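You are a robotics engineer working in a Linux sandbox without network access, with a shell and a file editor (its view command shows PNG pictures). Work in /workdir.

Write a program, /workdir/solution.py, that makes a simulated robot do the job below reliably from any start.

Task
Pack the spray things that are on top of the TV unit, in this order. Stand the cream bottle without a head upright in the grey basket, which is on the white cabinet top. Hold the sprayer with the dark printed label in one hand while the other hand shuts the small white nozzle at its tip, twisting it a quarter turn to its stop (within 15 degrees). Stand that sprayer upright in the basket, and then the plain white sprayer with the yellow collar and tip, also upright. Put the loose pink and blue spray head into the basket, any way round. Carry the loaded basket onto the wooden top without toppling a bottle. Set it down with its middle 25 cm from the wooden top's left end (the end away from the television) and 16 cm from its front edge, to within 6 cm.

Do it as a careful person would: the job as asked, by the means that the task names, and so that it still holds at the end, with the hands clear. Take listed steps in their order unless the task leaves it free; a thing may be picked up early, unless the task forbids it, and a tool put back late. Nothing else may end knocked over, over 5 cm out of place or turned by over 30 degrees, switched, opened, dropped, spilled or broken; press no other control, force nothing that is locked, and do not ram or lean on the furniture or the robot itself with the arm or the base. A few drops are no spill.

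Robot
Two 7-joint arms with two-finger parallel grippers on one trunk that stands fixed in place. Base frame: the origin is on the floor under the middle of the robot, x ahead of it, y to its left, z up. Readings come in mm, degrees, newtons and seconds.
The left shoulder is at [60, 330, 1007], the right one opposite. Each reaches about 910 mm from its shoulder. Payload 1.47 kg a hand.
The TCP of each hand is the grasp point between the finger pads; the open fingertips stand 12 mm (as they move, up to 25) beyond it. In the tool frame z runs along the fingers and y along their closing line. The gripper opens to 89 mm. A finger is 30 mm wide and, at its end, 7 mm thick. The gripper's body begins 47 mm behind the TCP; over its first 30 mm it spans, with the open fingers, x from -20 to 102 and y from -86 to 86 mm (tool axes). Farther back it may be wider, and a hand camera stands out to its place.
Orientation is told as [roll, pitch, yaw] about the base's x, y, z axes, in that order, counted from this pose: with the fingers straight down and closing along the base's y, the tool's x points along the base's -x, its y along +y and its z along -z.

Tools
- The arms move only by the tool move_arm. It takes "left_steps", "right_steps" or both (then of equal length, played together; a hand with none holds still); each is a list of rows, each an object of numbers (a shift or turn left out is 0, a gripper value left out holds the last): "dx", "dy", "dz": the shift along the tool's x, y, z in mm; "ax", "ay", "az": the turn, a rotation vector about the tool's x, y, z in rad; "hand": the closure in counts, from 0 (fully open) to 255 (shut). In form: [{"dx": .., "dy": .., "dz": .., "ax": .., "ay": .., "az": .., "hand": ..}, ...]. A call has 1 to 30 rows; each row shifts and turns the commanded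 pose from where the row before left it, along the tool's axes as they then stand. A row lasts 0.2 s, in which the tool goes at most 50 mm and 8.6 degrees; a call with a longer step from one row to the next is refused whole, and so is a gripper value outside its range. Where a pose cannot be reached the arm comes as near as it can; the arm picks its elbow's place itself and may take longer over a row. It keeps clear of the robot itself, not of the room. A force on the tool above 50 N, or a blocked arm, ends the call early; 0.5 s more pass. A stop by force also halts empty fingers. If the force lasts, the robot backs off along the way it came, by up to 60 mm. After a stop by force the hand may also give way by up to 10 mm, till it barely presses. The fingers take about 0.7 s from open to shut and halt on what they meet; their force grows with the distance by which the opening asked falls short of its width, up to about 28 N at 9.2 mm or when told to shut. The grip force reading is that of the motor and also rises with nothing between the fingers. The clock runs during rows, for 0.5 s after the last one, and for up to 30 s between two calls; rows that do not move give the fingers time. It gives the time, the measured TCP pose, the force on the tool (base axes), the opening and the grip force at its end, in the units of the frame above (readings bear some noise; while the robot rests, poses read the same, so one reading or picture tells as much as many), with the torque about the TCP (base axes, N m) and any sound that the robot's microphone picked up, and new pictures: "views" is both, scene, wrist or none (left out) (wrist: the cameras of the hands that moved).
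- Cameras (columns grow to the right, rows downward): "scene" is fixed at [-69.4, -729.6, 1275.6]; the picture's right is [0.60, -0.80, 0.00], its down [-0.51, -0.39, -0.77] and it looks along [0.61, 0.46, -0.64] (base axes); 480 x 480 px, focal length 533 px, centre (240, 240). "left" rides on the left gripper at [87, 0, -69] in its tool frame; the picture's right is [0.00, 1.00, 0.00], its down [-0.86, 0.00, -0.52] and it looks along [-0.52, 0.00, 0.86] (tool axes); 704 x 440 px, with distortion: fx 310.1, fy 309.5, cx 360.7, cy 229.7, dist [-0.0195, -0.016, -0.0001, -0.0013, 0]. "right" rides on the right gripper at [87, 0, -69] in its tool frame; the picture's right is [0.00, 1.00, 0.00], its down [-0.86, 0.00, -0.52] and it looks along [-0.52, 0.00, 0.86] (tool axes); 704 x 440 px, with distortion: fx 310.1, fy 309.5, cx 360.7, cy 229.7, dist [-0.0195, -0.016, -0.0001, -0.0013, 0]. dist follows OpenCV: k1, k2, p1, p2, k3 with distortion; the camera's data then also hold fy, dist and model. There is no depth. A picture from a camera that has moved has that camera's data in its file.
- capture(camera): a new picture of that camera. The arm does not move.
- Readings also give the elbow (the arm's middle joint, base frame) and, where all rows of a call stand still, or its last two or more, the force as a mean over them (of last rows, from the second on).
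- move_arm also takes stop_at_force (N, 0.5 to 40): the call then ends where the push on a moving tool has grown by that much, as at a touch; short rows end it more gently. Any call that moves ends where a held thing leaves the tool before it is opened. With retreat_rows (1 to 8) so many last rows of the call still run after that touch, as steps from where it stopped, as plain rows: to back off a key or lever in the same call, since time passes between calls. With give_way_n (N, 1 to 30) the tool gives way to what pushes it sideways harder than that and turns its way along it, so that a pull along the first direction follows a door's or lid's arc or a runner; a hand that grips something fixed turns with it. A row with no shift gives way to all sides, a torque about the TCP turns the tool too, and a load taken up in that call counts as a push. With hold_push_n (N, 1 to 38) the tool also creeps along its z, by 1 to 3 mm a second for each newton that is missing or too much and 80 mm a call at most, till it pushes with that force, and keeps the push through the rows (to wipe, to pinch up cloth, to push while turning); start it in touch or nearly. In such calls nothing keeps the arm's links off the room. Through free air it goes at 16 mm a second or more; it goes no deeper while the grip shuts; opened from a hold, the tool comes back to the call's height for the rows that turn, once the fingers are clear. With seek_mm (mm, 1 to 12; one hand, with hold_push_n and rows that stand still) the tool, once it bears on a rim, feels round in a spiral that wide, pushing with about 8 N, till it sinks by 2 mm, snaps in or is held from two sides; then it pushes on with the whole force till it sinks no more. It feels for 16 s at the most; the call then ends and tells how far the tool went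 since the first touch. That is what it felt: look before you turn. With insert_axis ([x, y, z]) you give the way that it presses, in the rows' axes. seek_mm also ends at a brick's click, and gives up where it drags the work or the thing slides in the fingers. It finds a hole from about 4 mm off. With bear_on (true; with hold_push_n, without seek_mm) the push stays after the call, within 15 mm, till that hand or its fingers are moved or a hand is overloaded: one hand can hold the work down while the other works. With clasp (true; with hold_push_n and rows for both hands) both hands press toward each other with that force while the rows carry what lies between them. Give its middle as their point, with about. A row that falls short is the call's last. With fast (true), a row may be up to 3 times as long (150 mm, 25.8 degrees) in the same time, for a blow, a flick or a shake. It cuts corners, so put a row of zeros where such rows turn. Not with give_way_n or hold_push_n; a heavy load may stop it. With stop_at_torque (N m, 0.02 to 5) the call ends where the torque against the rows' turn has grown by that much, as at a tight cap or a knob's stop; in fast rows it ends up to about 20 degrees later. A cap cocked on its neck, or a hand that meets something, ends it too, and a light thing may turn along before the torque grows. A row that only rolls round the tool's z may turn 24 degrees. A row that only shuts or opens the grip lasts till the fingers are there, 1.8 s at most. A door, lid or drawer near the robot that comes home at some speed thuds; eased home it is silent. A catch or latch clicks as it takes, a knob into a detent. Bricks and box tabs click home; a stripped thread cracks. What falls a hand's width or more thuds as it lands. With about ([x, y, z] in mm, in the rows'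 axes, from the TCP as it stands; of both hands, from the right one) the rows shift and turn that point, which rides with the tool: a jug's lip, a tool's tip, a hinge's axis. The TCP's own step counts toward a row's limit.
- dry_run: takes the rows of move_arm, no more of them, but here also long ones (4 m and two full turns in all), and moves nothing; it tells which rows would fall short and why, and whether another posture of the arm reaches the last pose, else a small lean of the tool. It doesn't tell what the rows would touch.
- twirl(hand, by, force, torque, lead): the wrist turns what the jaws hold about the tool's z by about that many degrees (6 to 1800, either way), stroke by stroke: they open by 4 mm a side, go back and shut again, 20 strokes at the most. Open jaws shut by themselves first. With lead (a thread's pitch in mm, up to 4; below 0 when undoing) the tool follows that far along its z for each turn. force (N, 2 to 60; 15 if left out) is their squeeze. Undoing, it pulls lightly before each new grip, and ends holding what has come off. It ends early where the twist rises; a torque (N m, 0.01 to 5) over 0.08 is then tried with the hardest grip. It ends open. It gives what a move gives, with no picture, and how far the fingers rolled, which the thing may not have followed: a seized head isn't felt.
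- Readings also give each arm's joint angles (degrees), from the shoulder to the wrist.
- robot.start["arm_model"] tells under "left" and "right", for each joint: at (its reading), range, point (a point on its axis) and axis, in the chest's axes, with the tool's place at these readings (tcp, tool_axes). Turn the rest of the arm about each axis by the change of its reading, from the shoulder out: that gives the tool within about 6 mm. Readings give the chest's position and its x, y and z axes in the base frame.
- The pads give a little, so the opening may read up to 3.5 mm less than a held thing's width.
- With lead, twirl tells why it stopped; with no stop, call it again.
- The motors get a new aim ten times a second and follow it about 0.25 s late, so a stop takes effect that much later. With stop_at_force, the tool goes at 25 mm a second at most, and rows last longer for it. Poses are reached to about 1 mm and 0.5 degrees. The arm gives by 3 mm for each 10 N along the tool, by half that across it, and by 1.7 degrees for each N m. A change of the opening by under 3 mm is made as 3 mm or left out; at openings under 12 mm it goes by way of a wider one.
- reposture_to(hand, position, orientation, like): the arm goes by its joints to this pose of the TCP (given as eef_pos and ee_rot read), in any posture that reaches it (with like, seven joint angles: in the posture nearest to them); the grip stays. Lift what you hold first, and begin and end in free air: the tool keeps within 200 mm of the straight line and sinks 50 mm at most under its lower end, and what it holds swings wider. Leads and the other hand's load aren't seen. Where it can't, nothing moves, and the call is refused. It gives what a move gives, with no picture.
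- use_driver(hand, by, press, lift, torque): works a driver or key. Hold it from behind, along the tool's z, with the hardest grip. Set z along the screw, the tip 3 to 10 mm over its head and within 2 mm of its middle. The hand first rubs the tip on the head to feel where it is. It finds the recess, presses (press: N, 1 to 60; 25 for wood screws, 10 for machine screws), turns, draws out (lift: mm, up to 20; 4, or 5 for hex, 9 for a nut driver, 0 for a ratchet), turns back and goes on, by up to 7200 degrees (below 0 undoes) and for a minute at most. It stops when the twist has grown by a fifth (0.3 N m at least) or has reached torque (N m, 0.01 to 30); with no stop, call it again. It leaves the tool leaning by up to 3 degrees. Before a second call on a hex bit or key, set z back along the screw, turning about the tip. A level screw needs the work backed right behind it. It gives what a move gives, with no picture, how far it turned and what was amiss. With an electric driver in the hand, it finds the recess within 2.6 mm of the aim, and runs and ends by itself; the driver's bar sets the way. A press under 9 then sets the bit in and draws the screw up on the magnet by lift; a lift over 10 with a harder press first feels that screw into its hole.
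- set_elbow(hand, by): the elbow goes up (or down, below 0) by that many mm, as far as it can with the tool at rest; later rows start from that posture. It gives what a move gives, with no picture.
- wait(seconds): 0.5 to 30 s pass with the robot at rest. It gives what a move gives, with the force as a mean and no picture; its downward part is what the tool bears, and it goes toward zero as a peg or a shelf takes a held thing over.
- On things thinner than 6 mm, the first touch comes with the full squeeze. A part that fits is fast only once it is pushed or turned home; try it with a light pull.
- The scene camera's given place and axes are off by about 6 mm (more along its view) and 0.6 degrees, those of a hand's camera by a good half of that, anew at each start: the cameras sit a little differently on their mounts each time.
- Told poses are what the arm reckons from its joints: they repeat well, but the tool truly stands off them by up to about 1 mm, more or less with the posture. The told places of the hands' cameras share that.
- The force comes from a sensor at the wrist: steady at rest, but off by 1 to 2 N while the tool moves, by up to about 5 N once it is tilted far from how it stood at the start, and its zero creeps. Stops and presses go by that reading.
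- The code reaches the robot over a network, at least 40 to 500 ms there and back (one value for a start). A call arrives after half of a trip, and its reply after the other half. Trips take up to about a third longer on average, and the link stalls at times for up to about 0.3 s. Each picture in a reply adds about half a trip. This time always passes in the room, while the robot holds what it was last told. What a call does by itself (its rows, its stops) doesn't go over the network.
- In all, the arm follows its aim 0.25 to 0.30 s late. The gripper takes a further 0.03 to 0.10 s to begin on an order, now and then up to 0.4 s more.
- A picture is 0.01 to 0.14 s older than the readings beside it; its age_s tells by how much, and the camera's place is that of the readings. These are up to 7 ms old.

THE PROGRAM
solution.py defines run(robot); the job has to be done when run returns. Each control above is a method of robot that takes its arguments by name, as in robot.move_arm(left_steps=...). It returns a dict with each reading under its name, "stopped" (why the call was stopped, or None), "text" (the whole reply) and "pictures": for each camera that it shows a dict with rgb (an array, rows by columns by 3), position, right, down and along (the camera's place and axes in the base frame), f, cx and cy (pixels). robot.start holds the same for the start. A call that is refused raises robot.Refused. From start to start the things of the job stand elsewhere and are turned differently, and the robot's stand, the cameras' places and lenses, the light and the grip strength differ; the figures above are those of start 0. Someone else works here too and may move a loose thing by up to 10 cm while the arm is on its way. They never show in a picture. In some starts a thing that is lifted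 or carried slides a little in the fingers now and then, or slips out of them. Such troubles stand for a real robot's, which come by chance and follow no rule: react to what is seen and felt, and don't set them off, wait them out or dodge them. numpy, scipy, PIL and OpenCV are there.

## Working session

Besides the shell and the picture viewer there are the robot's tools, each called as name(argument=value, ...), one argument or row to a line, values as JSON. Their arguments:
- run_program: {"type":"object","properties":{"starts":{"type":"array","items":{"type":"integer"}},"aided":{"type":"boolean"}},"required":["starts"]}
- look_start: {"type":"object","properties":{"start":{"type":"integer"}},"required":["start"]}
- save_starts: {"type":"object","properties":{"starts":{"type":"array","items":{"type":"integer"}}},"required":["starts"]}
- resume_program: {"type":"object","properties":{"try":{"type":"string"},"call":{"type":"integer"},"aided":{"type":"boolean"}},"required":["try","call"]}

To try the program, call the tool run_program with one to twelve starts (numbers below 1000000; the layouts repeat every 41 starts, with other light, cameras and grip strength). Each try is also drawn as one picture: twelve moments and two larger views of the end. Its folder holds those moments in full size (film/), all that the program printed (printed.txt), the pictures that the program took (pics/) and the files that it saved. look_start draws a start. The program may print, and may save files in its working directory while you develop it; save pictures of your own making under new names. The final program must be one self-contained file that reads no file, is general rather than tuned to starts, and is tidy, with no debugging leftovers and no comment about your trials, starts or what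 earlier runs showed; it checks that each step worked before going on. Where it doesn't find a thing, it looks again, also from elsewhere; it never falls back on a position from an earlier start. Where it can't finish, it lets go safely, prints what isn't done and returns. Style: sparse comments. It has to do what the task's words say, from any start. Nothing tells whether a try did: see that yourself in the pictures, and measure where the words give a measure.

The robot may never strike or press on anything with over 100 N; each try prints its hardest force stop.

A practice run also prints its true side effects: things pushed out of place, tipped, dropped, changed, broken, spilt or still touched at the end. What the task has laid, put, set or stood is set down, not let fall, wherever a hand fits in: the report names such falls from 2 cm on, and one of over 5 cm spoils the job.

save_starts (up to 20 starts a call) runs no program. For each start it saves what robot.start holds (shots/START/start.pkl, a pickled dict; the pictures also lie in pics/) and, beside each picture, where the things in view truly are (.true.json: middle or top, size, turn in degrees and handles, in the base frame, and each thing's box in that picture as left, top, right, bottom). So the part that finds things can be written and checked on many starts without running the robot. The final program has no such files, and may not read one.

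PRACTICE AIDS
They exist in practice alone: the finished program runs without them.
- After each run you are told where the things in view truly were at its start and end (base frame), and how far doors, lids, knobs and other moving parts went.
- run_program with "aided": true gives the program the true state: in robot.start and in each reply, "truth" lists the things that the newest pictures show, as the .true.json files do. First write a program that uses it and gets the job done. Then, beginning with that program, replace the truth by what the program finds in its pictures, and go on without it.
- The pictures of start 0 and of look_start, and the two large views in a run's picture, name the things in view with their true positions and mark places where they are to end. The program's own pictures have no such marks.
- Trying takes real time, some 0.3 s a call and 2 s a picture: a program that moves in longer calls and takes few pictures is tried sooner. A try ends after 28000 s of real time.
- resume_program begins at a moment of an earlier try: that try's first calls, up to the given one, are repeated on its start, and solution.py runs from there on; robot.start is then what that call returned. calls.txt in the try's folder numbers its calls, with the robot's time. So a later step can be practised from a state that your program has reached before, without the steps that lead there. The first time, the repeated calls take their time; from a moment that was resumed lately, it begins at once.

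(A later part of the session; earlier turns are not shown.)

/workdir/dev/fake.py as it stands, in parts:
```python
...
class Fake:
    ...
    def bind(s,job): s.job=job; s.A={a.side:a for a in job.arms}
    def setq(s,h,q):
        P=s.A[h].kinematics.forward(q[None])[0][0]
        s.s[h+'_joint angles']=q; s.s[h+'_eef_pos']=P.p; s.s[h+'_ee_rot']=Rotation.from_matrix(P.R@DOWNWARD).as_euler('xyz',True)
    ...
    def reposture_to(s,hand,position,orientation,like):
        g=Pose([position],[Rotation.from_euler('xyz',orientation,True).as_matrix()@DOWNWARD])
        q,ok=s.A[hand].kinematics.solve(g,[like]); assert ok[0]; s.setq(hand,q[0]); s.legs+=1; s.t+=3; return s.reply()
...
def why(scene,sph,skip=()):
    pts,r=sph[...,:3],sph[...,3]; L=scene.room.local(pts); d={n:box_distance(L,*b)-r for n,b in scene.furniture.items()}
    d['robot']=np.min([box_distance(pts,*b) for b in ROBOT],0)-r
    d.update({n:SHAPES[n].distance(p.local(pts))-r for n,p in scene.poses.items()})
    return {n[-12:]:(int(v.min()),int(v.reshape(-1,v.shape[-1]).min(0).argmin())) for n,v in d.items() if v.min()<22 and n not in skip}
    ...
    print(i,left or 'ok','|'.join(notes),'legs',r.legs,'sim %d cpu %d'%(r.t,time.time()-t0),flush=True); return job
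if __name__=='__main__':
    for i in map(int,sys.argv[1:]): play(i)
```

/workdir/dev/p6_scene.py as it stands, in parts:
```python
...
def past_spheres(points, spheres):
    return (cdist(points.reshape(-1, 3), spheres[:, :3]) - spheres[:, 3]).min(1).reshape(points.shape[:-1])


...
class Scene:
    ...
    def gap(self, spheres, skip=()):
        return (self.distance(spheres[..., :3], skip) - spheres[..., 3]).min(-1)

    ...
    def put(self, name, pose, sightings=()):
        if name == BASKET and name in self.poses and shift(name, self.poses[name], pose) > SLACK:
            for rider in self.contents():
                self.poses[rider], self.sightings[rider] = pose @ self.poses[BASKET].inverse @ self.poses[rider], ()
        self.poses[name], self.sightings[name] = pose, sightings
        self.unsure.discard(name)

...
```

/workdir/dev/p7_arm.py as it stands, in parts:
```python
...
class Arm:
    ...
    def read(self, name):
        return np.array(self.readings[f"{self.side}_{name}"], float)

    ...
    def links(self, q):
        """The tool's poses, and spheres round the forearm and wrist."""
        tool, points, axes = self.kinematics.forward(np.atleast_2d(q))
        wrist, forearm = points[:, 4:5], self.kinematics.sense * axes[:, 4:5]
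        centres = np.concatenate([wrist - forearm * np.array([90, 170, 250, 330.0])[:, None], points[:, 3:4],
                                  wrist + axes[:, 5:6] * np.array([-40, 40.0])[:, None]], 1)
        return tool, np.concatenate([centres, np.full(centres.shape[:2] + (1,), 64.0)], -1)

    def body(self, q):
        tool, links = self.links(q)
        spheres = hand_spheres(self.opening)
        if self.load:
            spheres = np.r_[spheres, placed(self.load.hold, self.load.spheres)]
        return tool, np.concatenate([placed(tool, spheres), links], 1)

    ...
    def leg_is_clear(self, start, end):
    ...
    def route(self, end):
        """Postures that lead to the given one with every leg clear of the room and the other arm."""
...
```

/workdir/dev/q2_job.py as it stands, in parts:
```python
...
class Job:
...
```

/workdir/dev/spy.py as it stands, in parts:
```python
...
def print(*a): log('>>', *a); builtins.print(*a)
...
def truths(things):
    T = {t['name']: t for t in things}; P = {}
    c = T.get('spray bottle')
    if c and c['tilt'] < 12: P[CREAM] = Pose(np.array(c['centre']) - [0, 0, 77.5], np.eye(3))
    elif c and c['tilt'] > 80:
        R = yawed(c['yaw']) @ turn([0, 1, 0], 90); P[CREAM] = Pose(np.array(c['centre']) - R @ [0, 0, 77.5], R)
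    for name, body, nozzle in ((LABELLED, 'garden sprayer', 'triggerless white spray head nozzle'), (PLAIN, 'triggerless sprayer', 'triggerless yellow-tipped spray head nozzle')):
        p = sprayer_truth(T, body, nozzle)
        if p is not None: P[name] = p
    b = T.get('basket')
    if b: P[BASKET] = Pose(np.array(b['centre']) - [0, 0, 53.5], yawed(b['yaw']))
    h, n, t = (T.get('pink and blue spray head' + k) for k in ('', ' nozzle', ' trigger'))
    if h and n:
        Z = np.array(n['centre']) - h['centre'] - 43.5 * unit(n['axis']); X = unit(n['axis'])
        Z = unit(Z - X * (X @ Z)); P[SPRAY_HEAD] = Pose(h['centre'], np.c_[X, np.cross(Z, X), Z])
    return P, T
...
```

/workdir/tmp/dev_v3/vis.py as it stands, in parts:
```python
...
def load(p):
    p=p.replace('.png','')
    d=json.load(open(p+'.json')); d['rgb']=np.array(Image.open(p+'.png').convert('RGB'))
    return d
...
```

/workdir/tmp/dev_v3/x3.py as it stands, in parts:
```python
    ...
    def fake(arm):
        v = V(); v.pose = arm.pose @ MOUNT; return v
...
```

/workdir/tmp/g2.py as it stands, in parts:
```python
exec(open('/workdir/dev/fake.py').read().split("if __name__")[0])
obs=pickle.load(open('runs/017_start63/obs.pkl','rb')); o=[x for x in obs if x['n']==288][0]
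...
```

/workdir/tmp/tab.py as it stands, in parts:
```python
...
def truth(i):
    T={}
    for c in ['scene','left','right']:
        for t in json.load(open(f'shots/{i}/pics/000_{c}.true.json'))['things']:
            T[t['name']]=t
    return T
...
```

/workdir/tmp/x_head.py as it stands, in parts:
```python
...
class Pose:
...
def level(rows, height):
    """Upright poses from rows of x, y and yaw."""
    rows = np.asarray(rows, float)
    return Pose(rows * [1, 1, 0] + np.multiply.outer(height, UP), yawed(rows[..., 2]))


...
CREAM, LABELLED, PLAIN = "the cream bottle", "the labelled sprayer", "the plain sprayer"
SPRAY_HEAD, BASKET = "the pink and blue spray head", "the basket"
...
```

```bash
cd /workdir && grep -n "" runs/023_start33/log.txt | sed -n '/PLAN the pink/,$p' | grep -v "match" | sed -E 's/  */ /g; s/(\.[0-9])[0-9]+/\1/g; s/the //g; s/pink and blue spray //; s/spy_close\///' | cut -c1-170 | head -120
```

```text
156:PLAN head left w 16 cost 3.5 heading -9 tilt 22 goal [434.1 301.3 462.5] tilt 92 sway [-17.7 17.7 0. ]
157:110 t267 r close_on/park/travel [ 393.1 -410.1 859.7] F [-0.9 0.4 0.4] o 51.9 1.0 
158:111 t268 l close_on/grip [391.3 421.3 860.3] F [ 0.4 -0.2 -0.3] o 36.3 
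159:112 t272 l close_on/travel [631.3 35.6 695.5] F [ 0.7 -0.2 -0.3] o 36.3 5.0 
160:113 look l pick/close_on/look
162:114 t275 l close_on/glide/glide_together [632.6 33.9 587.1] F [ 0.5 0.2 -0.7] o 36.3 
163:115 look l pick/close_on/look
165:116 t278 l close_on/glide/glide_together [645.3 32.3 552.4] F [ 0.5 0. -0.6] o 36.3 
166:117 t280 l close_on/glide/glide_together [659.8 29.1 517.9] F [ 1.1 -0.1 -0.5] o 36.3 
167:118 t281 l close_on/shut [659.7 29.4 516.6] F [ 0.7 -0.2 -0.2] o 17.2 
168:119 t284 l pick/glide/glide_together [640.6 48.2 753.3] F [ 0.2 0.1 -0.9] o 15.2 
169:120 t288 l pack/set_down/travel [499.3 353.1 750.6] F [ 0.8 0. -0.3] o 14.8 1.0 
170:121 look l pack/set_down/look
171: hold pink 1 q0.5 g0.2 e1.6 t91/1 change [8. 7.2]
172:122 t293 r check_hold/side_view/travel [422.8 176.4 796.2] F [-0.5 0.1 0.4] o 51.9 3.0 
173:123 look r set_down/check_hold/side_view/look
174:124 t296 r side_view/park/travel [ 391.3 -421.1 860.3] F [-0.3 0.4 0.6] o 51.9 1.0 
175: hold pink 2 q0.5 g0.1 e2.6 t92/0 change [5.2 8. ]
178:125 t300 l set_down/glide/glide_together [496.3 357.1 754.1] F [ 0.2 0. -0.3] o 14.8 
179:126 t309 l set_down/glide/glide_together [495.8 357.9 548.9] F [ 0.4 -0.1 -0.3] o 14.8 
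180:127 t312 l set_down/glide/glide_together [496.2 357.8 523.4] F [ 0.6 0. -0.4] o 14.8 stopped in row 11 (left hand): force on tool changed by as much as was asked; com
181:128 t314 l set_down/withdraw/grip [495.4 357.3 523.4] F [ 0.3 0. -0.4] o 35.5 
182:129 t316 l withdraw/glide/glide_together [515.3 338.4 699.8] F [ 0.6 0.2 -0.1] o 35.5 
183:130 look l pack/find_all/find/look
185:131 t320 l review/look_at/travel [437.1 246.8 794.9] F [ 0.4 -0.1 -0.1] o 35.5 1.0 
186:132 look l review/look_at/look
192:PLAN basket left w 3.2 cost 11.6 heading 0 tilt 13 goal [485.6 81.2 420. ] tilt 0 sway 0
193:133 t325 l close_on/grip [437.4 246.5 794.7] F [ 0.6 0. -0.4] o 29.6 
194:134 t328 l close_on/travel [303.5 273.6 696.4] F [ 0.8 -0.2 -0.1] o 29.6 3.0 
195:135 look l move_basket/close_on/look
200:136 t331 l close_on/glide/glide_together [299.1 270.7 556.9] F [ 0.8 0. -0.3] o 29.6 
201:137 look l move_basket/close_on/look
205:138 t334 l close_on/glide/glide_together [314.5 269.9 521.1] F [ 0.4 -0.1 -0.4] o 29.6 
206:139 t336 l close_on/glide/glide_together [323.5 269.8 484.6] F [ 0.7 -0.3 -0.4] o 29.6 
207:140 t337 l close_on/shut [323.4 269.8 484.4] F [ 0.2 -0.1 -0.4] o 3.1 
208:PLAN basket right w 3.2 cost 11.6 heading 90 tilt 13 goal [485.6 81.2 420. ] tilt 0 sway 0
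209:141 t339 r close_on/grip [ 391.3 -421.1 860.3] F [-0.3 0.2 0.4] o 30.0 
210:142 t340 l move_basket/lower/glide_together [323.4 269.8 484.4] F [0.6 0. 0.3] o 3.1 stopped in row 3 (left hand): force on tool changed by as much as was asked; comm
211:143 t341 l move_basket/lower/glide_together [323.4 269.8 484.4] F [ 0.6 -0.4 0.1] o 3.1 stopped in row 2 (left hand): force on tool changed by as much as was asked; c
212:144 t342 l move_basket/lower/grip [323.3 269.8 484.4] F [ 0.9 0.1 -0.3] o 30.0 
213:145 t345 l lower/glide/glide_together [305.3 269.2 697.2] F [ 0.9 0.1 -0.3] o 30.0 
214:>> Setback: right arm has no posture for its goal.
215:146 look l deliver/find_all/find/look
217:PLAN basket left w 3.2 cost 12.5 heading 0 tilt 13 goal [485.6 81.2 420. ] tilt 0 sway 0
218:147 t349 l travel/glide/glide_together [308.5 271.5 695.7] F [ 0.9 -0.2 -0.2] o 30.0 
219:148 look l move_basket/close_on/look
224:149 t352 l close_on/glide/glide_together [308.4 269.2 568.5] F [ 0.5 0.1 -0.6] o 30.0 
225:150 look l move_basket/close_on/look
229:151 t355 l close_on/glide/glide_together [318.1 268.6 533.7] F [0.7 0. 0. ] o 30.0 
230:152 t357 l close_on/glide/glide_together [327.4 267.8 496.1] F [ 0.4 -0.4 -0.5] o 30.0 
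231:153 t358 l close_on/shut [327.3 267.8 495.9] F [ 0.1 -0.1 -0.2] o 3.1 
232:PLAN basket right w 3.2 cost 12.5 heading 90 tilt 13 goal [485.6 81.2 420. ] tilt 0 sway 0
233:154 t361 r close_on/travel [517.3 72. 696. ] F [-0.6 0.4 0.1] o 30.0 1.0 
234:155 look r move_basket/close_on/look
240:156 t365 r close_on/glide/glide_together [514.8 81.5 557.9] F [-0.9 0.1 0.6] o 30.0 
241:157 look r move_basket/close_on/look
246:158 t369 r close_on/glide/glide_together [515.9 85.8 521.7] F [-0.7 0.1 0.5] o 30.0 
247:159 t371 r close_on/glide/glide_together [516.4 96.7 484.6] F [-0.5 0. 0.1] o 30.0 
248:160 t374 r close_on/shut [517. 94.2 482.8] F [ 0.4 -2.7 0.5] o 6.2 
249:161 t376 BOTH deliver/move_basket/glide_together [326.9 269.7 519.1] F [-0.4 2.5 -2.3] o 3.1 [516.3 94.3 507.3] F [ 0.6 -2.2 -1.3] o 5.9 
250:162 t381 BOTH deliver/move_basket/glide_together [371. 96.7 519.6] F [ 2.5 -2.2 -0.4] o 3.5 [555.3 -74.6 505.3] F [-2.4 3.1 -2.7] o 5.9 
251:163 t383 BOTH move_basket/lower/glide_together [371.4 95.3 511.2] F [ 1.6 -1. -0.6] o 3.1 [556.8 -74.9 494.7] F [-1.6 1. -2. ] o 5.5 stopped in row 6 (left hand): for
252:164 t384 BOTH move_basket/lower/glide_together [371.3 95.5 509. ] F [ 0.8 -0.3 0.5] o 3.5 [556.2 -74.9 490.5] F [-1.3 0.3 -1.8] o 5.5 stopped in row 3 (left hand): fo
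253:165 t386 l move_basket/lower/grip [371.4 95.3 508.9] F [ 0.6 -0.4 -0.6] o 30.0 
254:166 t387 r move_basket/lower/grip [556.5 -75.2 490.6] F [-0.4 0.3 0.3] o 30.0 
255:167 t390 l lower/glide/glide_together [352.9 95.6 697.9] F [ 0.5 0. -0.3] o 30.0 
256:168 t392 r lower/glide/glide_together [555.5 -92.7 696.6] F [-0.6 0. -0.1] o 30.0 
257:169 look l deliver/find_all/find/look
259:170 t397 l look_at/park/travel [392.8 410. 859.9] F [ 0.3 -0.2 -0.4] o 30.0 0.0 
260:171 t399 r find/look_at/travel [423.2 24.6 784.7] F [-0.8 0.2 0.1] o 30.0 2.0 
261:172 look r find_all/find/look_at/look
263:173 t401 r travel/glide/glide_together [423.6 24.6 784.6] F [-0.3 0.4 0.3] o 30.0 
264:174 look r find/seek/look_at/look
265: DETECT bask True bask e5.4/0 crea e6.2 labe e3.5/8 plai e8.9/4 pink e4.7 t85/4
266:PLAN basket left w 3.2 cost 7.2 heading -95 tilt 13 goal [ 548.7 -354.2 442. ] tilt 0 sway 0
267:175 t406 r close_on/park/travel [ 392.1 -410.4 860.6] F [-0.8 -0.1 -0.3] o 30.0 1.0 
268:176 t408 l close_on/travel [446.8 273.6 696. ] F [ 0.7 0.2 -0.4] o 30.0 1.0 
269:177 look l move_basket/close_on/look
275:>> Setback: basket is not where it was.
276:PLAN basket left w 3.2 cost 10.8 heading -45 tilt 20 goal [ 548.7 -354.2 442. ] tilt 0 sway 0
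277:178 t411 l close_on/travel [573.2 256.8 695.9] F [0.4 0.1 0. ] o 30.0 1.0 
278:179 look l move_basket/close_on/look
284:180 t413 l close_on/glide/glide_together [565.7 260.8 567.1] F [ 0.5 0.1 -0.5] o 30.0 
285:181 look l move_basket/close_on/look
290:182 t416 l close_on/glide/glide_together [580.1 246.8 531.9] F [ 0.9 0.3 -0.5] o 30.0 
291:183 t418 l close_on/glide/glide_together [588. 237.7 496.7] F [ 0.4 0.1 -0.4] o 30.0 
292:184 t419 l close_on/shut [588.9 237.8 496.4] F [ 0.5 0.5 -0.3] o 5.9 
293:PLAN basket right w 3.2 cost 10.8 heading -4 tilt 13 goal [ 548.7 -354.2 442. ] tilt 0 sway 0
294:185 t424 r close_on/travel [368.3 73.8 696.5] F [-0.4 0.1 0.1] o 30.0 4.0 
295:186 look r move_basket/close_on/look
301:187 t426 l move_basket/lower/glide_together [588.3 237.7 496.4] F [ 0.4 -0.3 -0.7] o 5.9 stopped in row 2 (left hand): force on tool changed by as much as was asked; 
302:188 t427 l move_basket/lower/glide_together [589.1 237.9 496.1] F [0.6 0.8 0.6] o 5.9 stopped in row 3 (left hand): force on tool changed by as much as was asked; com
303:189 t429 l move_basket/lower/grip [588.8 237.7 495.9] F [ 0.4 0.1 -0.2] o 30.0 
304:190 t432 l lower/glide/glide_together [569.8 256.2 697.5] F [ 0.7 0.2 -0.6] o 30.0 
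305:>> Setback: basket and cream bottle and labelled sprayer and head and plain sprayer may have moved.
306:191 look r deliver/find_all/find/look
308:192 t436 l look_at/park/travel [392.5 409.7 860.1] F [ 0.5 0. -0.6] o 30.0 0.0 
309:193 t438 r find/look_at/travel [429.3 129.5 784.3] F [-0.7 0.2 0.5] o 30.0 0.0 
310:194 look r find_all/find/look_at/look
312:195 t440 r travel/glide/glide_together [429.1 129.6 784.2] F [-0.9 0.3 0.1] o 30.0 
313:196 look r find/seek/look_at/look
314: DETECT bask True bask e5.0/0 crea e11.5 labe e16.1/10 plai e47.1/70 pink e6.2 t85/27
315:197 look r deliver/find_all/find/look
317:198 t445 r find/look_at/travel [505.7 124.3 787.2] F [-0.9 0.2 0.1] o 30.0 1.0 
318:199 look r find_all/find/look_at/look
320:200 look r deliver/find_all/find/look
322:201 look r deliver/find_all/find/look
324:202 t449 r find/look_at/travel [427.8 32. 788.1] F [-0.9 0.6 0. ] o 30.0 0.0 
325:203 look r find_all/find/look_at/look
327:204 t451 r travel/glide/glide_together [428.3 33.4 786.9] F [-0.6 0.5 0. ] o 30.0 
328:205 look r find/seek/look_at/look
329:206 t454 r study_bottle/look_at/travel [486. -73.6 773.9] F [-0.4 0.4 -0.2] o 30.0 0.0 
330:207 look r detect/study_bottle/look_at/look
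331:208 t458 r look_at/park/travel [ 391.8 -420.9 860.6] F [-0.7 0.2 -0.1] o 30.0 1.0 
332:209 t461 l study_bottle/look_at/travel [558.7 78. 774.4] F [ 0.6 0. -0.4] o 30.0 1.0 
333:210 look l detect/study_bottle/look_at/look
334: body q0.5 t63
335: DETECT id plai e8.0/4 t63 slants [31, 30]
336: DETECT plai True bask e5.0/0 crea e3.0 labe e2.2/0 pink e6.2 t85/27 plai e6.1/1 t66
337:211 look l deliver/find_all/find/look
```

View /workdir/runs/023_start33/film.png

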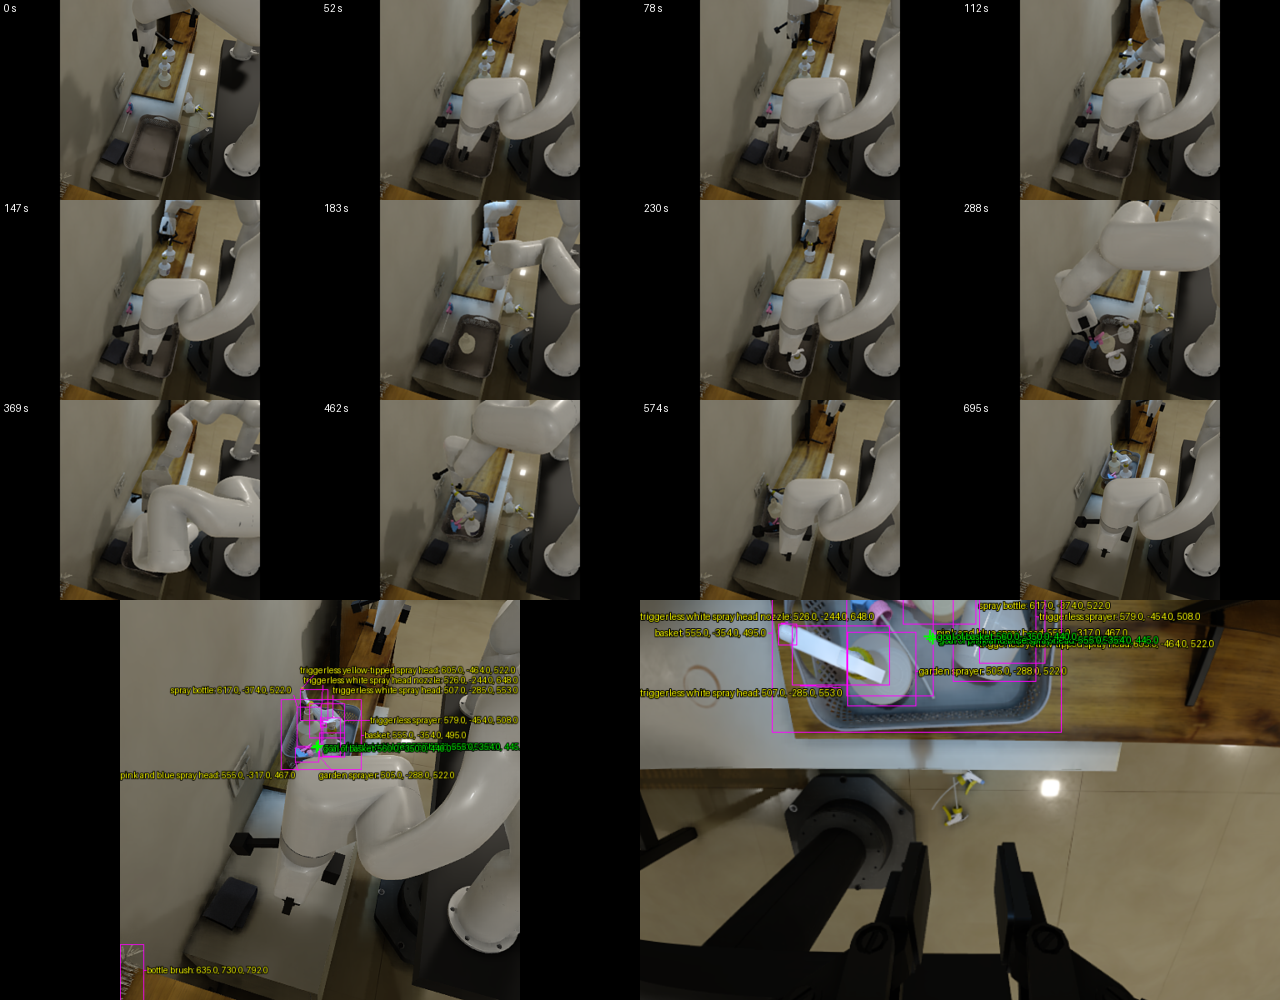

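```bash
cd /workdir && cat tmp/d6.py | head -30; sed -n 263,316p runs/023_start33/log.txt | grep -E "match|look" | sed -E 's/  */ /g' | cut -c1-100; python3 tmp/d6.py runs/023_start33 174 177 181 186 191 196
```

```text
exec(open('/workdir/dev/rec.py').read())
R=recs(sys.argv[1]); ims=[]
for n in map(int,sys.argv[2:]):
    r=[x for x in R if x.n==n][0]
    if r.load: name=r.load[0]; bel=r.view.tool@Pose(*r.load[1:])
    else: name=r.other[0]; bel=Pose(*r.other[1:])
    true=r.true.get(name,bel); print(n,name,'true tilt %.1f'%true.tilt,'bel-true',bel.p-true.p,'nozzle',bel.at(NOZZLE)-true.at(NOZZLE),'tool',r.view.tool.p)
    ims.append(label(overlay(r.view,name,[true,bel],size=330,s=1.4,centre=[0,0,60] if name==SPRAY_HEAD else [10,0,150]),str(n)))
tile(ims,3)
174 look r find/seek/look_at/look
177 look l move_basket/spy_close/close_on/look
 match bask q0.67 e3.0/0 moved 9
 match crea q0.50 e1.4 moved 5
 match labe q0.55 e0.7/0 moved 3
 match pink q0.68 e2.6 t84/1 moved 8
 match plai q0.51 e0.7/2 moved 9
179 look l move_basket/spy_close/close_on/look
 match bask q0.57 e1.9/1 moved 9
 match crea q0.42 e2.6 moved 4
 match labe q0.52 e4.0/3 moved 5
 match pink q0.57 e1.9 t86/1 moved 10
 match plai q0.48 e1.8/2 moved 11
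181 look l move_basket/spy_close/close_on/look
 match bask q0.59 e3.7/0 moved 9
 match crea q0.34 e2.9 moved 4
 match pink q0.48 e5.1 t87/3 moved 7
 match plai q0.48 e2.7/1 moved 8
186 look r move_basket/spy_close/close_on/look
 match bask q0.58 e4.9/0 moved 75
 match crea q0.07 e60.5 moved 15
 match labe q0.51 e3.7/22 moved 43
 match pink q0.34 e7.1 t87/25 moved 32
 match plai q0.07 e23.1/0 moved 30
191 look r deliver/find_all/find/look
 match bask q0.54 e5.0/0 moved 76
192 t436 l look_at/park/travel [392.5 409.7 860.1] F [ 0.5 0. -0.6] o 30.0 0.0 
193 t438 r find/look_at/travel [429.3 129.5 784.3] F [-0.7 0.2 0.5] o 30.0 0.0 
194 look r find_all/find/look_at/look
 match bask q0.65 e5.1/0 moved 75
196 look r find/seek/look_at/look
197 look r deliver/find_all/find/look
 match crea q0.57 e6.7 moved 18Traceback (most recent call last):
  File "/workdir/tmp/d6.py", line 2, in <module>
    R=recs(sys.argv[1]); ims=[]
  File "<string>", line 6, in recs
FileNotFoundError: [Errno 2] No such file or directory: 'runs/runs/023_start33/obs.pkl'
```

```bash
cd /workdir && cat dev/rec.py; python3 - <<'EOF'
import pickle,numpy as np
O=pickle.load(open('runs/023_start33/obs.pkl','rb'))
for o in O:
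    if 153<o['n']<200:
        T=o['truth']; print(o['n'],o['cam'],*[(k[:14],T[k]['centre'],T[k].get('yaw'),T[k].get('tilt')) for k in ('basket','triggerless sprayer') if k in T])
EOF
sed -n 1,40p runs/023_start33/calls.txt | tail -3; sed -n 182,192p runs/023_start33/calls.txt | cut -c1-200
```

```text
# views of a run as the program had them (mount shift, finger masks), with truth
exec(open('/workdir/dev/ds.py').read())
class _A:
    def __init__(s,w,shift): s.opening=w; s.mount_shift=shift; s.finger_views=[0]*3; s.other=NoArm()
def recs(run,limit=10**6):
    obs=pickle.load(open(f'runs/{run}/obs.pkl','rb')); out=[]; shift={}
    for cam in('left','right'):
        files=sorted(glob.glob(f'runs/{run}/pics/*_{cam}.png'),key=lambda f:int(os.path.basename(f).split('_')[0])); mine=[o for o in obs if o['cam']==cam]
        for o,f in zip(mine,files): o['file']=f[:-4]
        shift[cam]=mount_error([View(load(o['file'])) for o in mine if o['opening']>88.4 and 'file' in o][:3])
    for o in obs[:limit]:
        if 'file' not in o: continue
        r=O(); r.other=r.load=None; r.__dict__.update(o)
        r.view=Arm.view(_A(o['opening'],shift[o['cam']]),load(o['file'])); r.run=run; r.view.tool=View(load(o['file'])).pose@MOUNT.inverse
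        T={k:v for k,v in o['truth'].items() if not(k=='basket' and v['centre'][2]>700)}
        r.true=truths(T.values())[0]; r.why='/'.join(x for x in o['stack'] if x not in('call','repeat','work','run','note','look','pack','spy_close','pick','g'))
        r.believed={k:Pose(*v) for k,v in o.get('poses',{}).items()}; out.append(r)
    return out
155 right ('basket', [446.0, 249.0, 473.0], 90.0, 0) ('triggerless sp', [402.0, 163.0, 500.0], 0.0, 0)
157 right ('basket', [446.0, 248.0, 473.0], 90.0, 0) ('triggerless sp', [402.0, 163.0, 500.0], 0.0, 0)
169 left ('basket', [500.0, 87.0, 473.0], 85.0, 0) ('triggerless sp', [448.0, 7.0, 500.0], -2.0, 0)
172 right ('basket', [500.0, 87.0, 473.0], 85.0, 0) ('triggerless sp', [448.0, 7.0, 500.0], -2.0, 0)
174 right ('basket', [500.0, 87.0, 473.0], 85.0, 0) ('triggerless sp', [448.0, 7.0, 500.0], -2.0, 0)
177 left ('basket', [500.0, 87.0, 473.0], 85.0, 0) ('triggerless sp', [448.0, 7.0, 500.0], -2.0, 0)
179 left ('basket', [500.0, 87.0, 473.0], 85.0, 0) ('triggerless sp', [448.0, 7.0, 500.0], -2.0, 0)
181 left ('basket', [500.0, 87.0, 473.0], 85.0, 0) ('triggerless sp', [448.0, 7.0, 500.0], -2.0, 0)
186 right ('basket', [532.0, 70.0, 474.0], 97.0, 0) ('triggerless sp', [581.0, -28.0, 488.0], 7.0, 67)
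191 right ('basket', [531.0, 70.0, 473.0], 96.0, 0) ('triggerless sp', [580.0, -25.0, 488.0], -10.0, 68)
194 right ('basket', [531.0, 70.0, 473.0], 96.0, 0) ('triggerless sp', [580.0, -25.0, 488.0], -10.0, 68)
196 right ('basket', [531.0, 70.0, 473.0], 96.0, 0) ('triggerless sp', [580.0, -25.0, 488.0], -10.0, 68)
197 right ('basket', [531.0, 70.0, 473.0], 96.0, 0) ('triggerless sp', [580.0, -25.0, 488.0], -10.0, 68)
199 right ('basket', [531.0, 70.0, 473.0], 96.0, 0) ('triggerless sp', [580.0, -25.0, 488.0], -10.0, 68)
38 121.8 s capture
39 124.5 s reposture_to
40 127.2 s move_arm
182 416.0 s move_arm
183 418.3 s move_arm
184 419.7 s move_arm
185 424.1 s reposture_to
186 424.4 s capture
187 426.4 s move_arm
188 427.8 s move_arm
189 429.4 s move_arm
190 432.2 s move_arm
191 432.5 s capture
192 436.2 s reposture_to
```

```bash
cd /workdir && cat > solution.py <<'EOF'
def run(robot):
    s = robot.start
    for k in ("left_joint angles", "right_joint angles", "left_eef_pos", "left_ee_rot", "right_eef_pos", "right_ee_rot", "left_contact_force", "right_contact_force", "stopped", "text"):
        print(k, s.get(k))
EOF
```

```text
(no output)
```

resume_program(
  try="023_start33",
  call=185,
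)

```text
start 33: the program ran to its end; ended at 422 s after 0 calls; force stops 0; side effects: basket grey is still touched; picture: runs/024_start33/film.png
truly, at the start (base frame, mm): spray bottle middle [505.0, -257.0, 519.0], turned 5.0 degrees; grey basket top [433.0, 249.0, 423.0], turned 91.0 degrees; garden sprayer middle [535.0, -370.0, 519.0], turned -90.0 degrees; triggerless white spray head nozzle middle [535.0, -322.0, 645.0], turned to 90.0 degrees (shut 0.0, open 90.0); triggerless sprayer middle [535.0, -540.0, 519.0], turned -90.0 degrees; pink and blue spray head middle [659.0, 106.0, 451.0], turned -88.0 degrees; basket middle [433.0, 249.0, 473.0], turned 91.0 degrees; wooden tv unit top top [560.0, -390.0, 442.0], turned -90.0 degrees; ceiling light switch middle [703.0, 32.0, 625.0], turned to 6.0 degrees (shut -6.0, open 6.0); wall lights switch middle [703.0, 1.0, 625.0], turned to 6.0 degrees (shut -6.0, open 6.0); tv light switch middle [703.0, -30.0, 625.0], turned to 6.0 degrees (shut -6.0, open 6.0); triggerless white spray head middle [535.0, -366.0, 550.0], turned -90.0 degrees; triggerless yellow-tipped spray head nozzle middle [535.0, -492.0, 645.0], turned to 90.0 degrees (shut 0.0, open 90.0); triggerless yellow-tipped spray head middle [535.0, -536.0, 550.0], turned -90.0 degrees; pink and blue spray head nozzle middle [662.0, 28.0, 502.0], turned to 90.0 degrees (shut 0.0, open 90.0)
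truly, at the end (base frame, mm): spray bottle middle [590.0, 63.0, 501.0], turned 81.0 degrees; grey basket top [533.0, 69.0, 423.0], turned 97.0 degrees; garden sprayer middle [482.0, 124.0, 501.0], turned -128.0 degrees; triggerless white spray head nozzle middle [512.0, 162.0, 626.0], turned to 0.0 degrees (shut 0.0, open 90.0); triggerless sprayer middle [581.0, -39.0, 488.0], turned 40.0 degrees; pink and blue spray head middle [534.0, 107.0, 452.0], turned 124.0 degrees; basket middle [533.0, 69.0, 474.0], turned 97.0 degrees; wooden tv unit top top [560.0, -390.0, 442.0], turned -90.0 degrees; pink and blue spray head nozzle middle [606.0, 146.0, 498.0], turned to 90.0 degrees (shut 0.0, open 90.0); pink and blue spray head trigger middle [579.0, 133.0, 478.0], turned to -0.0 degrees (shut 0.0, open 20.0); cleaning cloth middle [640.0, 323.0, 431.0], its own corners [[609.0, 395.0, 423.0], [601.0, 385.0, 428.0], [583.0, 383.0, 427.0], [606.0, 394.0, 440.0]], 29% lying open; triggerless white spray head middle [484.0, 127.0, 531.0], turned -128.0 degrees; ceiling light switch middle [703.0, 32.0, 625.0], turned to 6.0 degrees (shut -6.0, open 6.0); wall lights switch middle [703.0, 1.0, 625.0], turned to 6.0 degrees (shut -6.0, open 6.0); triggerless yellow-tipped spray head middle [607.0, -45.0, 503.0], turned 40.0 degrees; left white drawer middle [460.0, 188.0, 225.0], slid to 0.0 (shut 0.0, open 260.0)
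truly, parts that move: triggerless white spray head nozzle turns from 0 (shut) to 90 (open) degrees: 90 at the start, -0 to 90 on the way, 0 at the end; ceiling light switch turns from -6 (shut) to 6 (open) degrees: 6 at the start, 6 to 6 on the way, 6 at the end; wall lights switch turns from -6 (shut) to 6 (open) degrees: 6 at the start, 6 to 6 on the way, 6 at the end; tv light switch turns from -6 (shut) to 6 (open) degrees: 6 at the start, 6 to 6 on the way, 6 at the end; triggerless yellow-tipped spray head nozzle turns from 0 (shut) to 90 (open) degrees: 90 at the start, 90 to 90 on the way, 90 at the end; pink and blue spray head nozzle turns from 0 (shut) to 90 (open) degrees: 90 at the start, 89.9 to 90 on the way, 90 at the end; pink and blue spray head trigger turns from 0 (shut) to 20 (open) degrees: -0 at the start, -0 to -0 on the way, -0 at the end; left white drawer slides from 0 (shut) to 260 (open) mm: 0 at the start, 0 to 0 on the way, 0 at the end
left_joint angles [-10.1, 74.1, 16.6, 103.6, 2.1, -9.3, -12.3]
right_joint angles [78.9, 36.4, -22.2, 124.7, 1.6, 15.5, 154.4]
left_eef_pos [588.5, 237.5, 496.1]
left_ee_rot [13.7, 14.4, 178.6]
right_eef_pos [368.3, 73.5, 696.7]
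right_ee_rot [-13.6, 0.2, 85.3]
left_contact_force [0.1, 0.1, -0.5]
right_contact_force [-0.7, 0.5, 0.2]
stopped None
text time: 421.9
left_eef_pos: [588.5, 237.5, 496.1]
left_ee_rot: [13.7, 14.4, 178.6]
left_contact_force: [0.1, 0.1, -0.5]
left_moment: [-0.1, -0.15, -0.1]
left_opening: 5.9
left_grasp_force: 27.4
left_joint angles: [-10.1, 74.1, 16.6, 103.6, 2.1, -9.3, -12.3]
left_elbow: [354.0, 366.9, 1039.1]
right_eef_pos: [368.3, 73.5, 696.7]
right_ee_rot: [-13.6, 0.2, 85.3]
right_contact_force: [-0.7, 0.5, 0.2]
right_moment: [-0.08, -0.09, -0.02]
right_opening: 30.0
right_grasp_force: 0.1
right_joint angles: [78.9, 36.4, -22.2, 124.7, 1.6, 15.5, 154.4]
right_elbow: [120.9, -125.0, 1213.9]
chest position: [0.1, 0.1, 1007.0]
chest axes: [[1.0, 0.0, 0.0], [0.0, 1.0, 0.0], [0.0, 0.0, 1.0]]
```

```bash
cd /workdir && cat > solution.py <<'EOF'
def run(robot):
    s = robot.start
    print(s["right_joint angles"], s["right_eef_pos"], s["right_ee_rot"])
    r = robot.reposture_to(hand="right", position=[368.3, 73.5, 696.7], orientation=[-13.6, 0.2, 85.3], like=[78.9, 36.4, -22.2, 124.7, 1.6, 15.5, 154.4])
    print(r["time"] - s["time"], r["stopped"], r["right_joint angles"])
EOF
```

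```text
(no output)
```

resume_program(
  try="023_start33",
  call=184,
)

```text
start 33: the program ran to its end; ended at 422 s after 1 calls; force stops 0; side effects: basket grey is still touched; picture: runs/025_start33/film.png
truly, at the start (base frame, mm): spray bottle middle [505.0, -257.0, 519.0], turned 5.0 degrees; grey basket top [433.0, 249.0, 423.0], turned 91.0 degrees; garden sprayer middle [535.0, -370.0, 519.0], turned -90.0 degrees; triggerless white spray head nozzle middle [535.0, -322.0, 645.0], turned to 90.0 degrees (shut 0.0, open 90.0); triggerless sprayer middle [535.0, -540.0, 519.0], turned -90.0 degrees; pink and blue spray head middle [659.0, 106.0, 451.0], turned -88.0 degrees; basket middle [433.0, 249.0, 473.0], turned 91.0 degrees; wooden tv unit top top [560.0, -390.0, 442.0], turned -90.0 degrees; ceiling light switch middle [703.0, 32.0, 625.0], turned to 6.0 degrees (shut -6.0, open 6.0); wall lights switch middle [703.0, 1.0, 625.0], turned to 6.0 degrees (shut -6.0, open 6.0); tv light switch middle [703.0, -30.0, 625.0], turned to 6.0 degrees (shut -6.0, open 6.0); triggerless white spray head middle [535.0, -366.0, 550.0], turned -90.0 degrees; triggerless yellow-tipped spray head nozzle middle [535.0, -492.0, 645.0], turned to 90.0 degrees (shut 0.0, open 90.0); triggerless yellow-tipped spray head middle [535.0, -536.0, 550.0], turned -90.0 degrees; pink and blue spray head nozzle middle [662.0, 28.0, 502.0], turned to 90.0 degrees (shut 0.0, open 90.0)
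truly, at the end (base frame, mm): spray bottle middle [590.0, 64.0, 501.0], turned 81.0 degrees; grey basket top [533.0, 69.0, 423.0], turned 97.0 degrees; garden sprayer middle [482.0, 124.0, 501.0], turned -128.0 degrees; triggerless white spray head nozzle middle [512.0, 162.0, 626.0], turned to 0.0 degrees (shut 0.0, open 90.0); triggerless sprayer middle [581.0, -39.0, 488.0], turned 40.0 degrees; pink and blue spray head middle [534.0, 108.0, 452.0], turned 124.0 degrees; basket middle [533.0, 69.0, 474.0], turned 97.0 degrees; wooden tv unit top top [560.0, -390.0, 442.0], turned -90.0 degrees; pink and blue spray head nozzle middle [606.0, 146.0, 497.0], turned to 90.0 degrees (shut 0.0, open 90.0); pink and blue spray head trigger middle [579.0, 133.0, 478.0], turned to -0.0 degrees (shut 0.0, open 20.0); cleaning cloth middle [640.0, 323.0, 431.0], its own corners [[609.0, 395.0, 423.0], [601.0, 385.0, 428.0], [583.0, 383.0, 427.0], [606.0, 394.0, 440.0]], 29% lying open; triggerless white spray head middle [484.0, 127.0, 531.0], turned -128.0 degrees; ceiling light switch middle [703.0, 32.0, 625.0], turned to 6.0 degrees (shut -6.0, open 6.0); wall lights switch middle [703.0, 1.0, 625.0], turned to 6.0 degrees (shut -6.0, open 6.0); triggerless yellow-tipped spray head middle [607.0, -44.0, 503.0], turned 40.0 degrees; left white drawer middle [460.0, 188.0, 225.0], slid to 0.0 (shut 0.0, open 260.0)
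truly, parts that move: triggerless white spray head nozzle turns from 0 (shut) to 90 (open) degrees: 90 at the start, -0 to 90 on the way, 0 at the end; ceiling light switch turns from -6 (shut) to 6 (open) degrees: 6 at the start, 6 to 6 on the way, 6 at the end; wall lights switch turns from -6 (shut) to 6 (open) degrees: 6 at the start, 6 to 6 on the way, 6 at the end; tv light switch turns from -6 (shut) to 6 (open) degrees: 6 at the start, 6 to 6 on the way, 6 at the end; triggerless yellow-tipped spray head nozzle turns from 0 (shut) to 90 (open) degrees: 90 at the start, 90 to 90 on the way, 90 at the end; pink and blue spray head nozzle turns from 0 (shut) to 90 (open) degrees: 90 at the start, 89.9 to 90 on the way, 90 at the end; pink and blue spray head trigger turns from 0 (shut) to 20 (open) degrees: -0 at the start, -0 to -0 on the way, -0 at the end; left white drawer slides from 0 (shut) to 260 (open) mm: 0 at the start, 0 to 0 on the way, 0 at the end
[-12.8, -21.1, -1.8, 160.2, 3.8, 31.3, -17.8] [393.1, -409.7, 860.7] [-0.1, 10.0, -179.7]
4.5 None [80.3, 36.8, -23.4, 124.5, 4.5, 15.9, 152.5]
```

```bash
cd /workdir && cat dev/p2_kin.py | sed -n 1,90p; cat > tmp/k6.py <<'EOF'
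exec(open('/workdir/dev/fake.py').read().split("if __name__")[0])
r=Fake(33); job=Job(r); r.bind(job); T=truth(33)
sc=job.scene; sc.room=Pose(np.array(T['wooden tv unit top']['top'])*[1,1,0]+[-160,281,0],np.eye(3))
sc.put(BASKET,level([500,87,85],420)); sc.put(PLAIN,level([448,7,88],423))
L,R=job.arms
q0=np.array([-12.8, -21.1, -1.8, 160.2, 3.8, 31.3, -17.8]); q1=np.array([78.9, 36.4, -22.2, 124.7, 1.6, 15.5, 154.4])
r.setq('left',np.array([-10.1, 74.1, 16.6, 103.6, 2.1, -9.3, -12.3])); r.setq('right',q0); r.s['right_opening']=30; r.s['left_opening']=6
for s in np.linspace(0,1,16):
    q=q0+s*(q1-q0); tool,body=R.body(q)
    ap=(past_spheres(body[..., :3], L.body(L.read("joint angles"))[1][0]) - body[..., 3]).min()
    print('%.2f'%s,tool.p[0].round(),'gap %.0f apart %.0f'%(sc.gap(body)[0],ap), why(sc,body))
EOF
OMP_NUM_THREADS=1 python3 tmp/k6.py
```

```text
# ---------------------------------------------------------------- kinematics

def spin(R):
    """Rotation vectors of turns by less than half a circle."""
    skew = (R - np.swapaxes(R, -1, -2))[..., [2, 0, 1], [1, 2, 0]]
    return unit(skew) * np.arctan2(norm(skew), np.trace(R, axis1=-2, axis2=-1) - 1)[..., None]


class Kinematics:
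    def __init__(self, model, chest):
        self.zero = np.array(model["at"])
        self.low, self.high = np.array(model["range"]).T
        self.points = chest.apply(np.array(model["point"]))
        self.axes = unit(model["axis"]) @ chest.R.T
        self.tool = chest @ Pose(model["tcp"], Rotation.from_matrix(np.array(model["tool_axes"]).T).as_matrix())
        self.cross = np.cross(np.eye(3), self.axes[:, None])
        self.shoulder = self.points[0]
        self.sense = np.sign(self.axes[0, 2])

    def forward(self, q):
        """The tool's poses and the joints' points and axes for rows of joint angles."""
        angle = np.radians(q - self.zero)[..., None, None]
        turns = np.eye(3) + np.sin(angle) * self.cross + (1 - np.cos(angle)) * (self.cross @ self.cross)
        R, shift = np.eye(3)[None], np.zeros((len(q), 3))
        points, axes = np.empty((len(q), 7, 3)), np.empty((len(q), 7, 3))
        for i in range(7):
            points[:, i], axes[:, i] = R @ self.points[i] + shift, R @ self.axes[i]
            R = R @ turns[:, i]
            shift = points[:, i] - R @ self.points[i]
        return Pose(R @ self.tool.p + shift, R @ self.tool.R), points, axes

    def solve(self, goal, q, rest=None, rounds=32):
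        """Joint angles for the goals, from the seeds q; the free elbow is drawn toward rest."""
        q = np.array(q, float)
        pull = np.array([0.0, 0.0, 1.0, 0.0, 0.6, 0.0, 0.0])
        for k in range(rounds):
            tool, points, axes = self.forward(q)
            error = np.c_[(goal.p - tool.p) / 300, spin(goal.R @ tool.inverse.R)]
            J = np.concatenate([np.cross(axes, tool.p[:, None] - points) / 300, axes], 2)
            drift = np.zeros_like(q)
            if rest is not None and k < rounds - 8:
                cramp = np.maximum(self.low + 25 - q, 0) - np.maximum(q - self.high + 25, 0)
                drift = np.radians(0.25 * pull * (rest - q) + 0.5 * cramp)
            residue = error - np.einsum("nij,ni->nj", J, drift)
            step = drift + (J @ np.linalg.solve(np.swapaxes(J, 1, 2) @ J + 4e-4 * np.eye(6), residue[..., None]))[..., 0]
            step *= np.minimum(1, 0.35 / (np.abs(step).max(1, keepdims=True) + 1e-9))
            if rest is None and np.abs(error).max() < 5e-4:
                break
            q = np.clip(q + np.degrees(step), self.low + 4, self.high - 4)
        return q, np.abs(error).max(1) < 2e-3

    def seeds(self, goal):
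        """Elbow-up postures near each goal: with a straight wrist, and with the wrist bent either way."""
        upper, fore = 298.0, 351.0
        reach = goal.backed(247).p - self.shoulder
        out, drop = norm(reach[:, :2]) - 60, -reach[:, 2]
        span = np.clip(np.hypot(out, drop), 200, upper + fore - 5)
        q = np.zeros((len(reach), 7))
        q[:, 0] = self.sense * bearing(reach)
        q[:, 1] = 80 + np.degrees(np.arctan2(drop, out) - np.arccos((upper**2 + span**2 - fore**2) / (2 * upper * span)))
        q[:, 3] = 203 - np.degrees(np.arccos((upper**2 + fore**2 - span**2) / (2 * upper * fore)))
        tool, _, axes = self.forward(q)
        bend = np.cross(axes[:, 5], tool.R[..., 2])
        ahead, down, aside = (np.sum(goal.R[..., 2] * v, 1) for v in (tool.R[..., 2], bend, np.cross(axes[:, 4], bend)))
        q = np.array([q, q, q])
        q[0, :, 5] = np.degrees(np.arctan2(down, ahead))
        for seed, sign in zip(q[1:], (1, -1)):
            seed[:, 4], seed[:, 5] = np.degrees([np.arctan2(sign * aside, sign * down),
                                                 sign * np.arctan2(np.hypot(down, aside), ahead)])
        for seed in q:
            tool, _, axes = self.forward(seed)
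            seed[:, 6] = np.degrees(np.arctan2(np.sum(np.cross(tool.R[..., 0], goal.R[..., 0]) * axes[:, 6], 1),
                                               np.sum(tool.R[..., 0] * goal.R[..., 0], 1)))
        return np.clip(q.reshape(-1, 7), self.low + 10, self.high - 10)

    def strain(self, q):
        """Grows toward the joints' ends, the stretched arm and twisted postures."""
        cramp = np.maximum(30 - np.minimum(q - self.low, self.high - q), 0) / [16, 16, 16, 24, 16, 16, 16]
        stretch = np.maximum(75 - q[:, 3], 0) / 22
        return (cramp**2).sum(1) + stretch**2 + (q[:, 2] / 80) ** 2 + (q[:, 4] / 110) ** 2 + np.where(q[:, 3] < 36, np.inf, 0)

    def postures(self, goal):
        """The easiest posture for each goal, and its strain (infinite out of reach)."""
        each = np.arange(len(goal))
        q, reached = self.solve(goal[np.tile(each, 3)], self.seeds(goal), rest=np.zeros(7))
        strain = np.where(reached, self.strain(q), np.inf)
        best = strain.reshape(3, -1).argmin(0) * len(each) + each
        return q[best], strain[best]
0.00 [ 393. -410.  860.] gap 46 apart 313 {}
0.07 [ 411. -384.  856.] gap 58 apart 284 {}
0.13 [ 427. -356.  849.] gap 71 apart 255 {}
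0.20 [ 440. -326.  842.] gap 83 apart 226 {}
0.27 [ 451. -295.  834.] gap 94 apart 199 {}
0.33 [ 459. -263.  824.] gap 103 apart 175 {}
0.40 [ 464. -229.  814.] gap 107 apart 152 {}
0.47 [ 466. -195.  803.] gap 109 apart 128 {}
0.53 [ 465. -161.  791.] gap 109 apart 94 {}
0.60 [ 460. -126.  778.] gap 110 apart 62 {}
0.67 [453. -91. 765.] gap 113 apart 36 {}
0.73 [442. -57. 752.] gap 119 apart 27 {}
0.80 [429. -23. 738.] gap 106 apart 1 {}
0.87 [412.  10. 725.] gap 83 apart -8 {}
0.93 [392.  43. 711.] gap 65 apart 11 {}
1.00 [368.  74. 697.] gap 67 apart 47 {}
```

View /workdir/runs/025_start33/film.png

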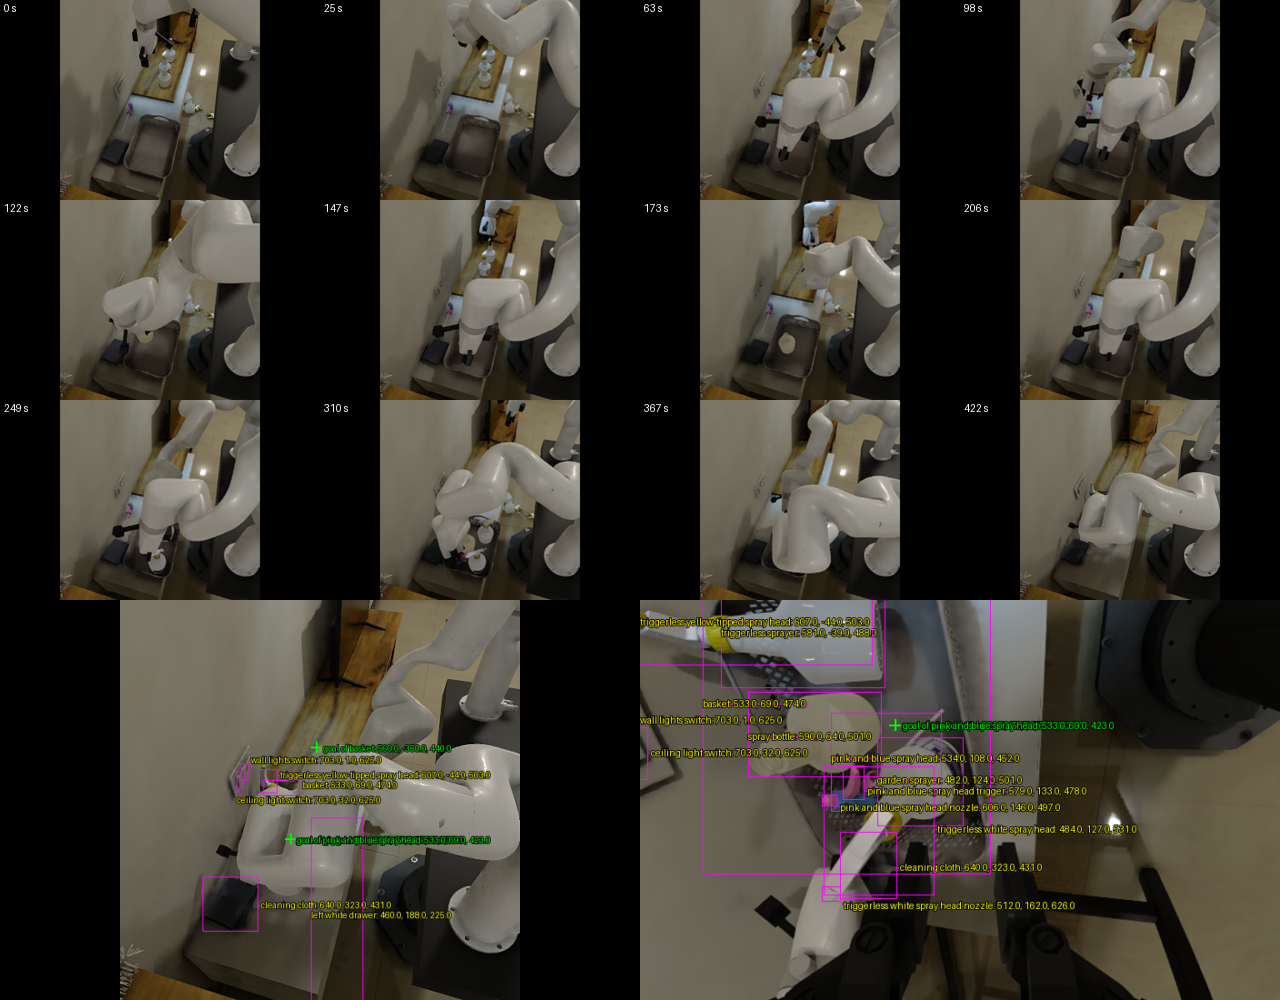

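```bash
cd /workdir && cat >> tmp/k6.py <<'EOF'
print(R.leg_is_clear(q0,q1), np.array(R.route(q1)).round())
for d in ([0,0,0,0,-4,0,4],[0,0,0,0,4,0,-4],[-3,0,4,0,-4,0,0],[3,0,-4,0,4,0,0]):
    print(R.leg_is_clear(q0,q1+d))
q=q0+.85*(q1-q0); tool,body=R.body(q); O_=L.body(L.read("joint angles"))[1][0]
D=cdist(body[0,:,:3],O_[:,:3])-body[0,:,3:]-O_[:,3]; i,j=np.unravel_index(D.argmin(),D.shape); print(i,j,len(O_),body[0,i],O_[j])
print(R.links(q1)[0].p, L.links(L.read('joint angles'))[1][0].round())
EOF
OMP_NUM_THREADS=1 python3 tmp/k6.py | tail -22; sed -n 184,186p runs/023_start33/calls.txt; ls runs/023_start33 runs/025_start33/film
```

```text
0.53 [ 465. -161.  791.] gap 109 apart 94 {}
0.60 [ 460. -126.  778.] gap 110 apart 62 {}
0.67 [453. -91. 765.] gap 113 apart 36 {}
0.73 [442. -57. 752.] gap 119 apart 27 {}
0.80 [429. -23. 738.] gap 106 apart 1 {}
0.87 [412.  10. 725.] gap 83 apart -8 {}
0.93 [392.  43. 711.] gap 65 apart 11 {}
1.00 [368.  74. 697.] gap 67 apart 47 {}
False [[ 53.  -1.  -1. 141. -20.  36.  94.]
 [ 79.  36. -22. 125.   2.  16. 154.]]
False
False
False
False
34 36 46 [376.1   7.3 959.5  54. ] [417.1  53.9 990.1  24. ]
[[368.4  73.5 697.1]] [[ 380.  143. 1212.   64.]
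 [ 325.  183. 1254.   64.]
 [ 270.  223. 1297.   64.]
 [ 215.  262. 1339.   64.]
 [ 169.  287. 1281.   64.]
 [ 418.   66. 1164.   64.]
 [ 465.  131. 1164.   64.]]
184 419.7 s move_arm
185 424.1 s reposture_to
186 424.4 s capture
runs/023_start33:
calls.txt
film
film.png
log.txt
obs.pkl
pics
printed.txt
solution.py

runs/025_start33/film:
00_0s.png
01_25s.png
02_63s.png
03_98s.png
04_122s.png
05_147s.png
06_173s.png
07_206s.png
08_249s.png
09_310s.png
10_367s.png
11_422s.png
```

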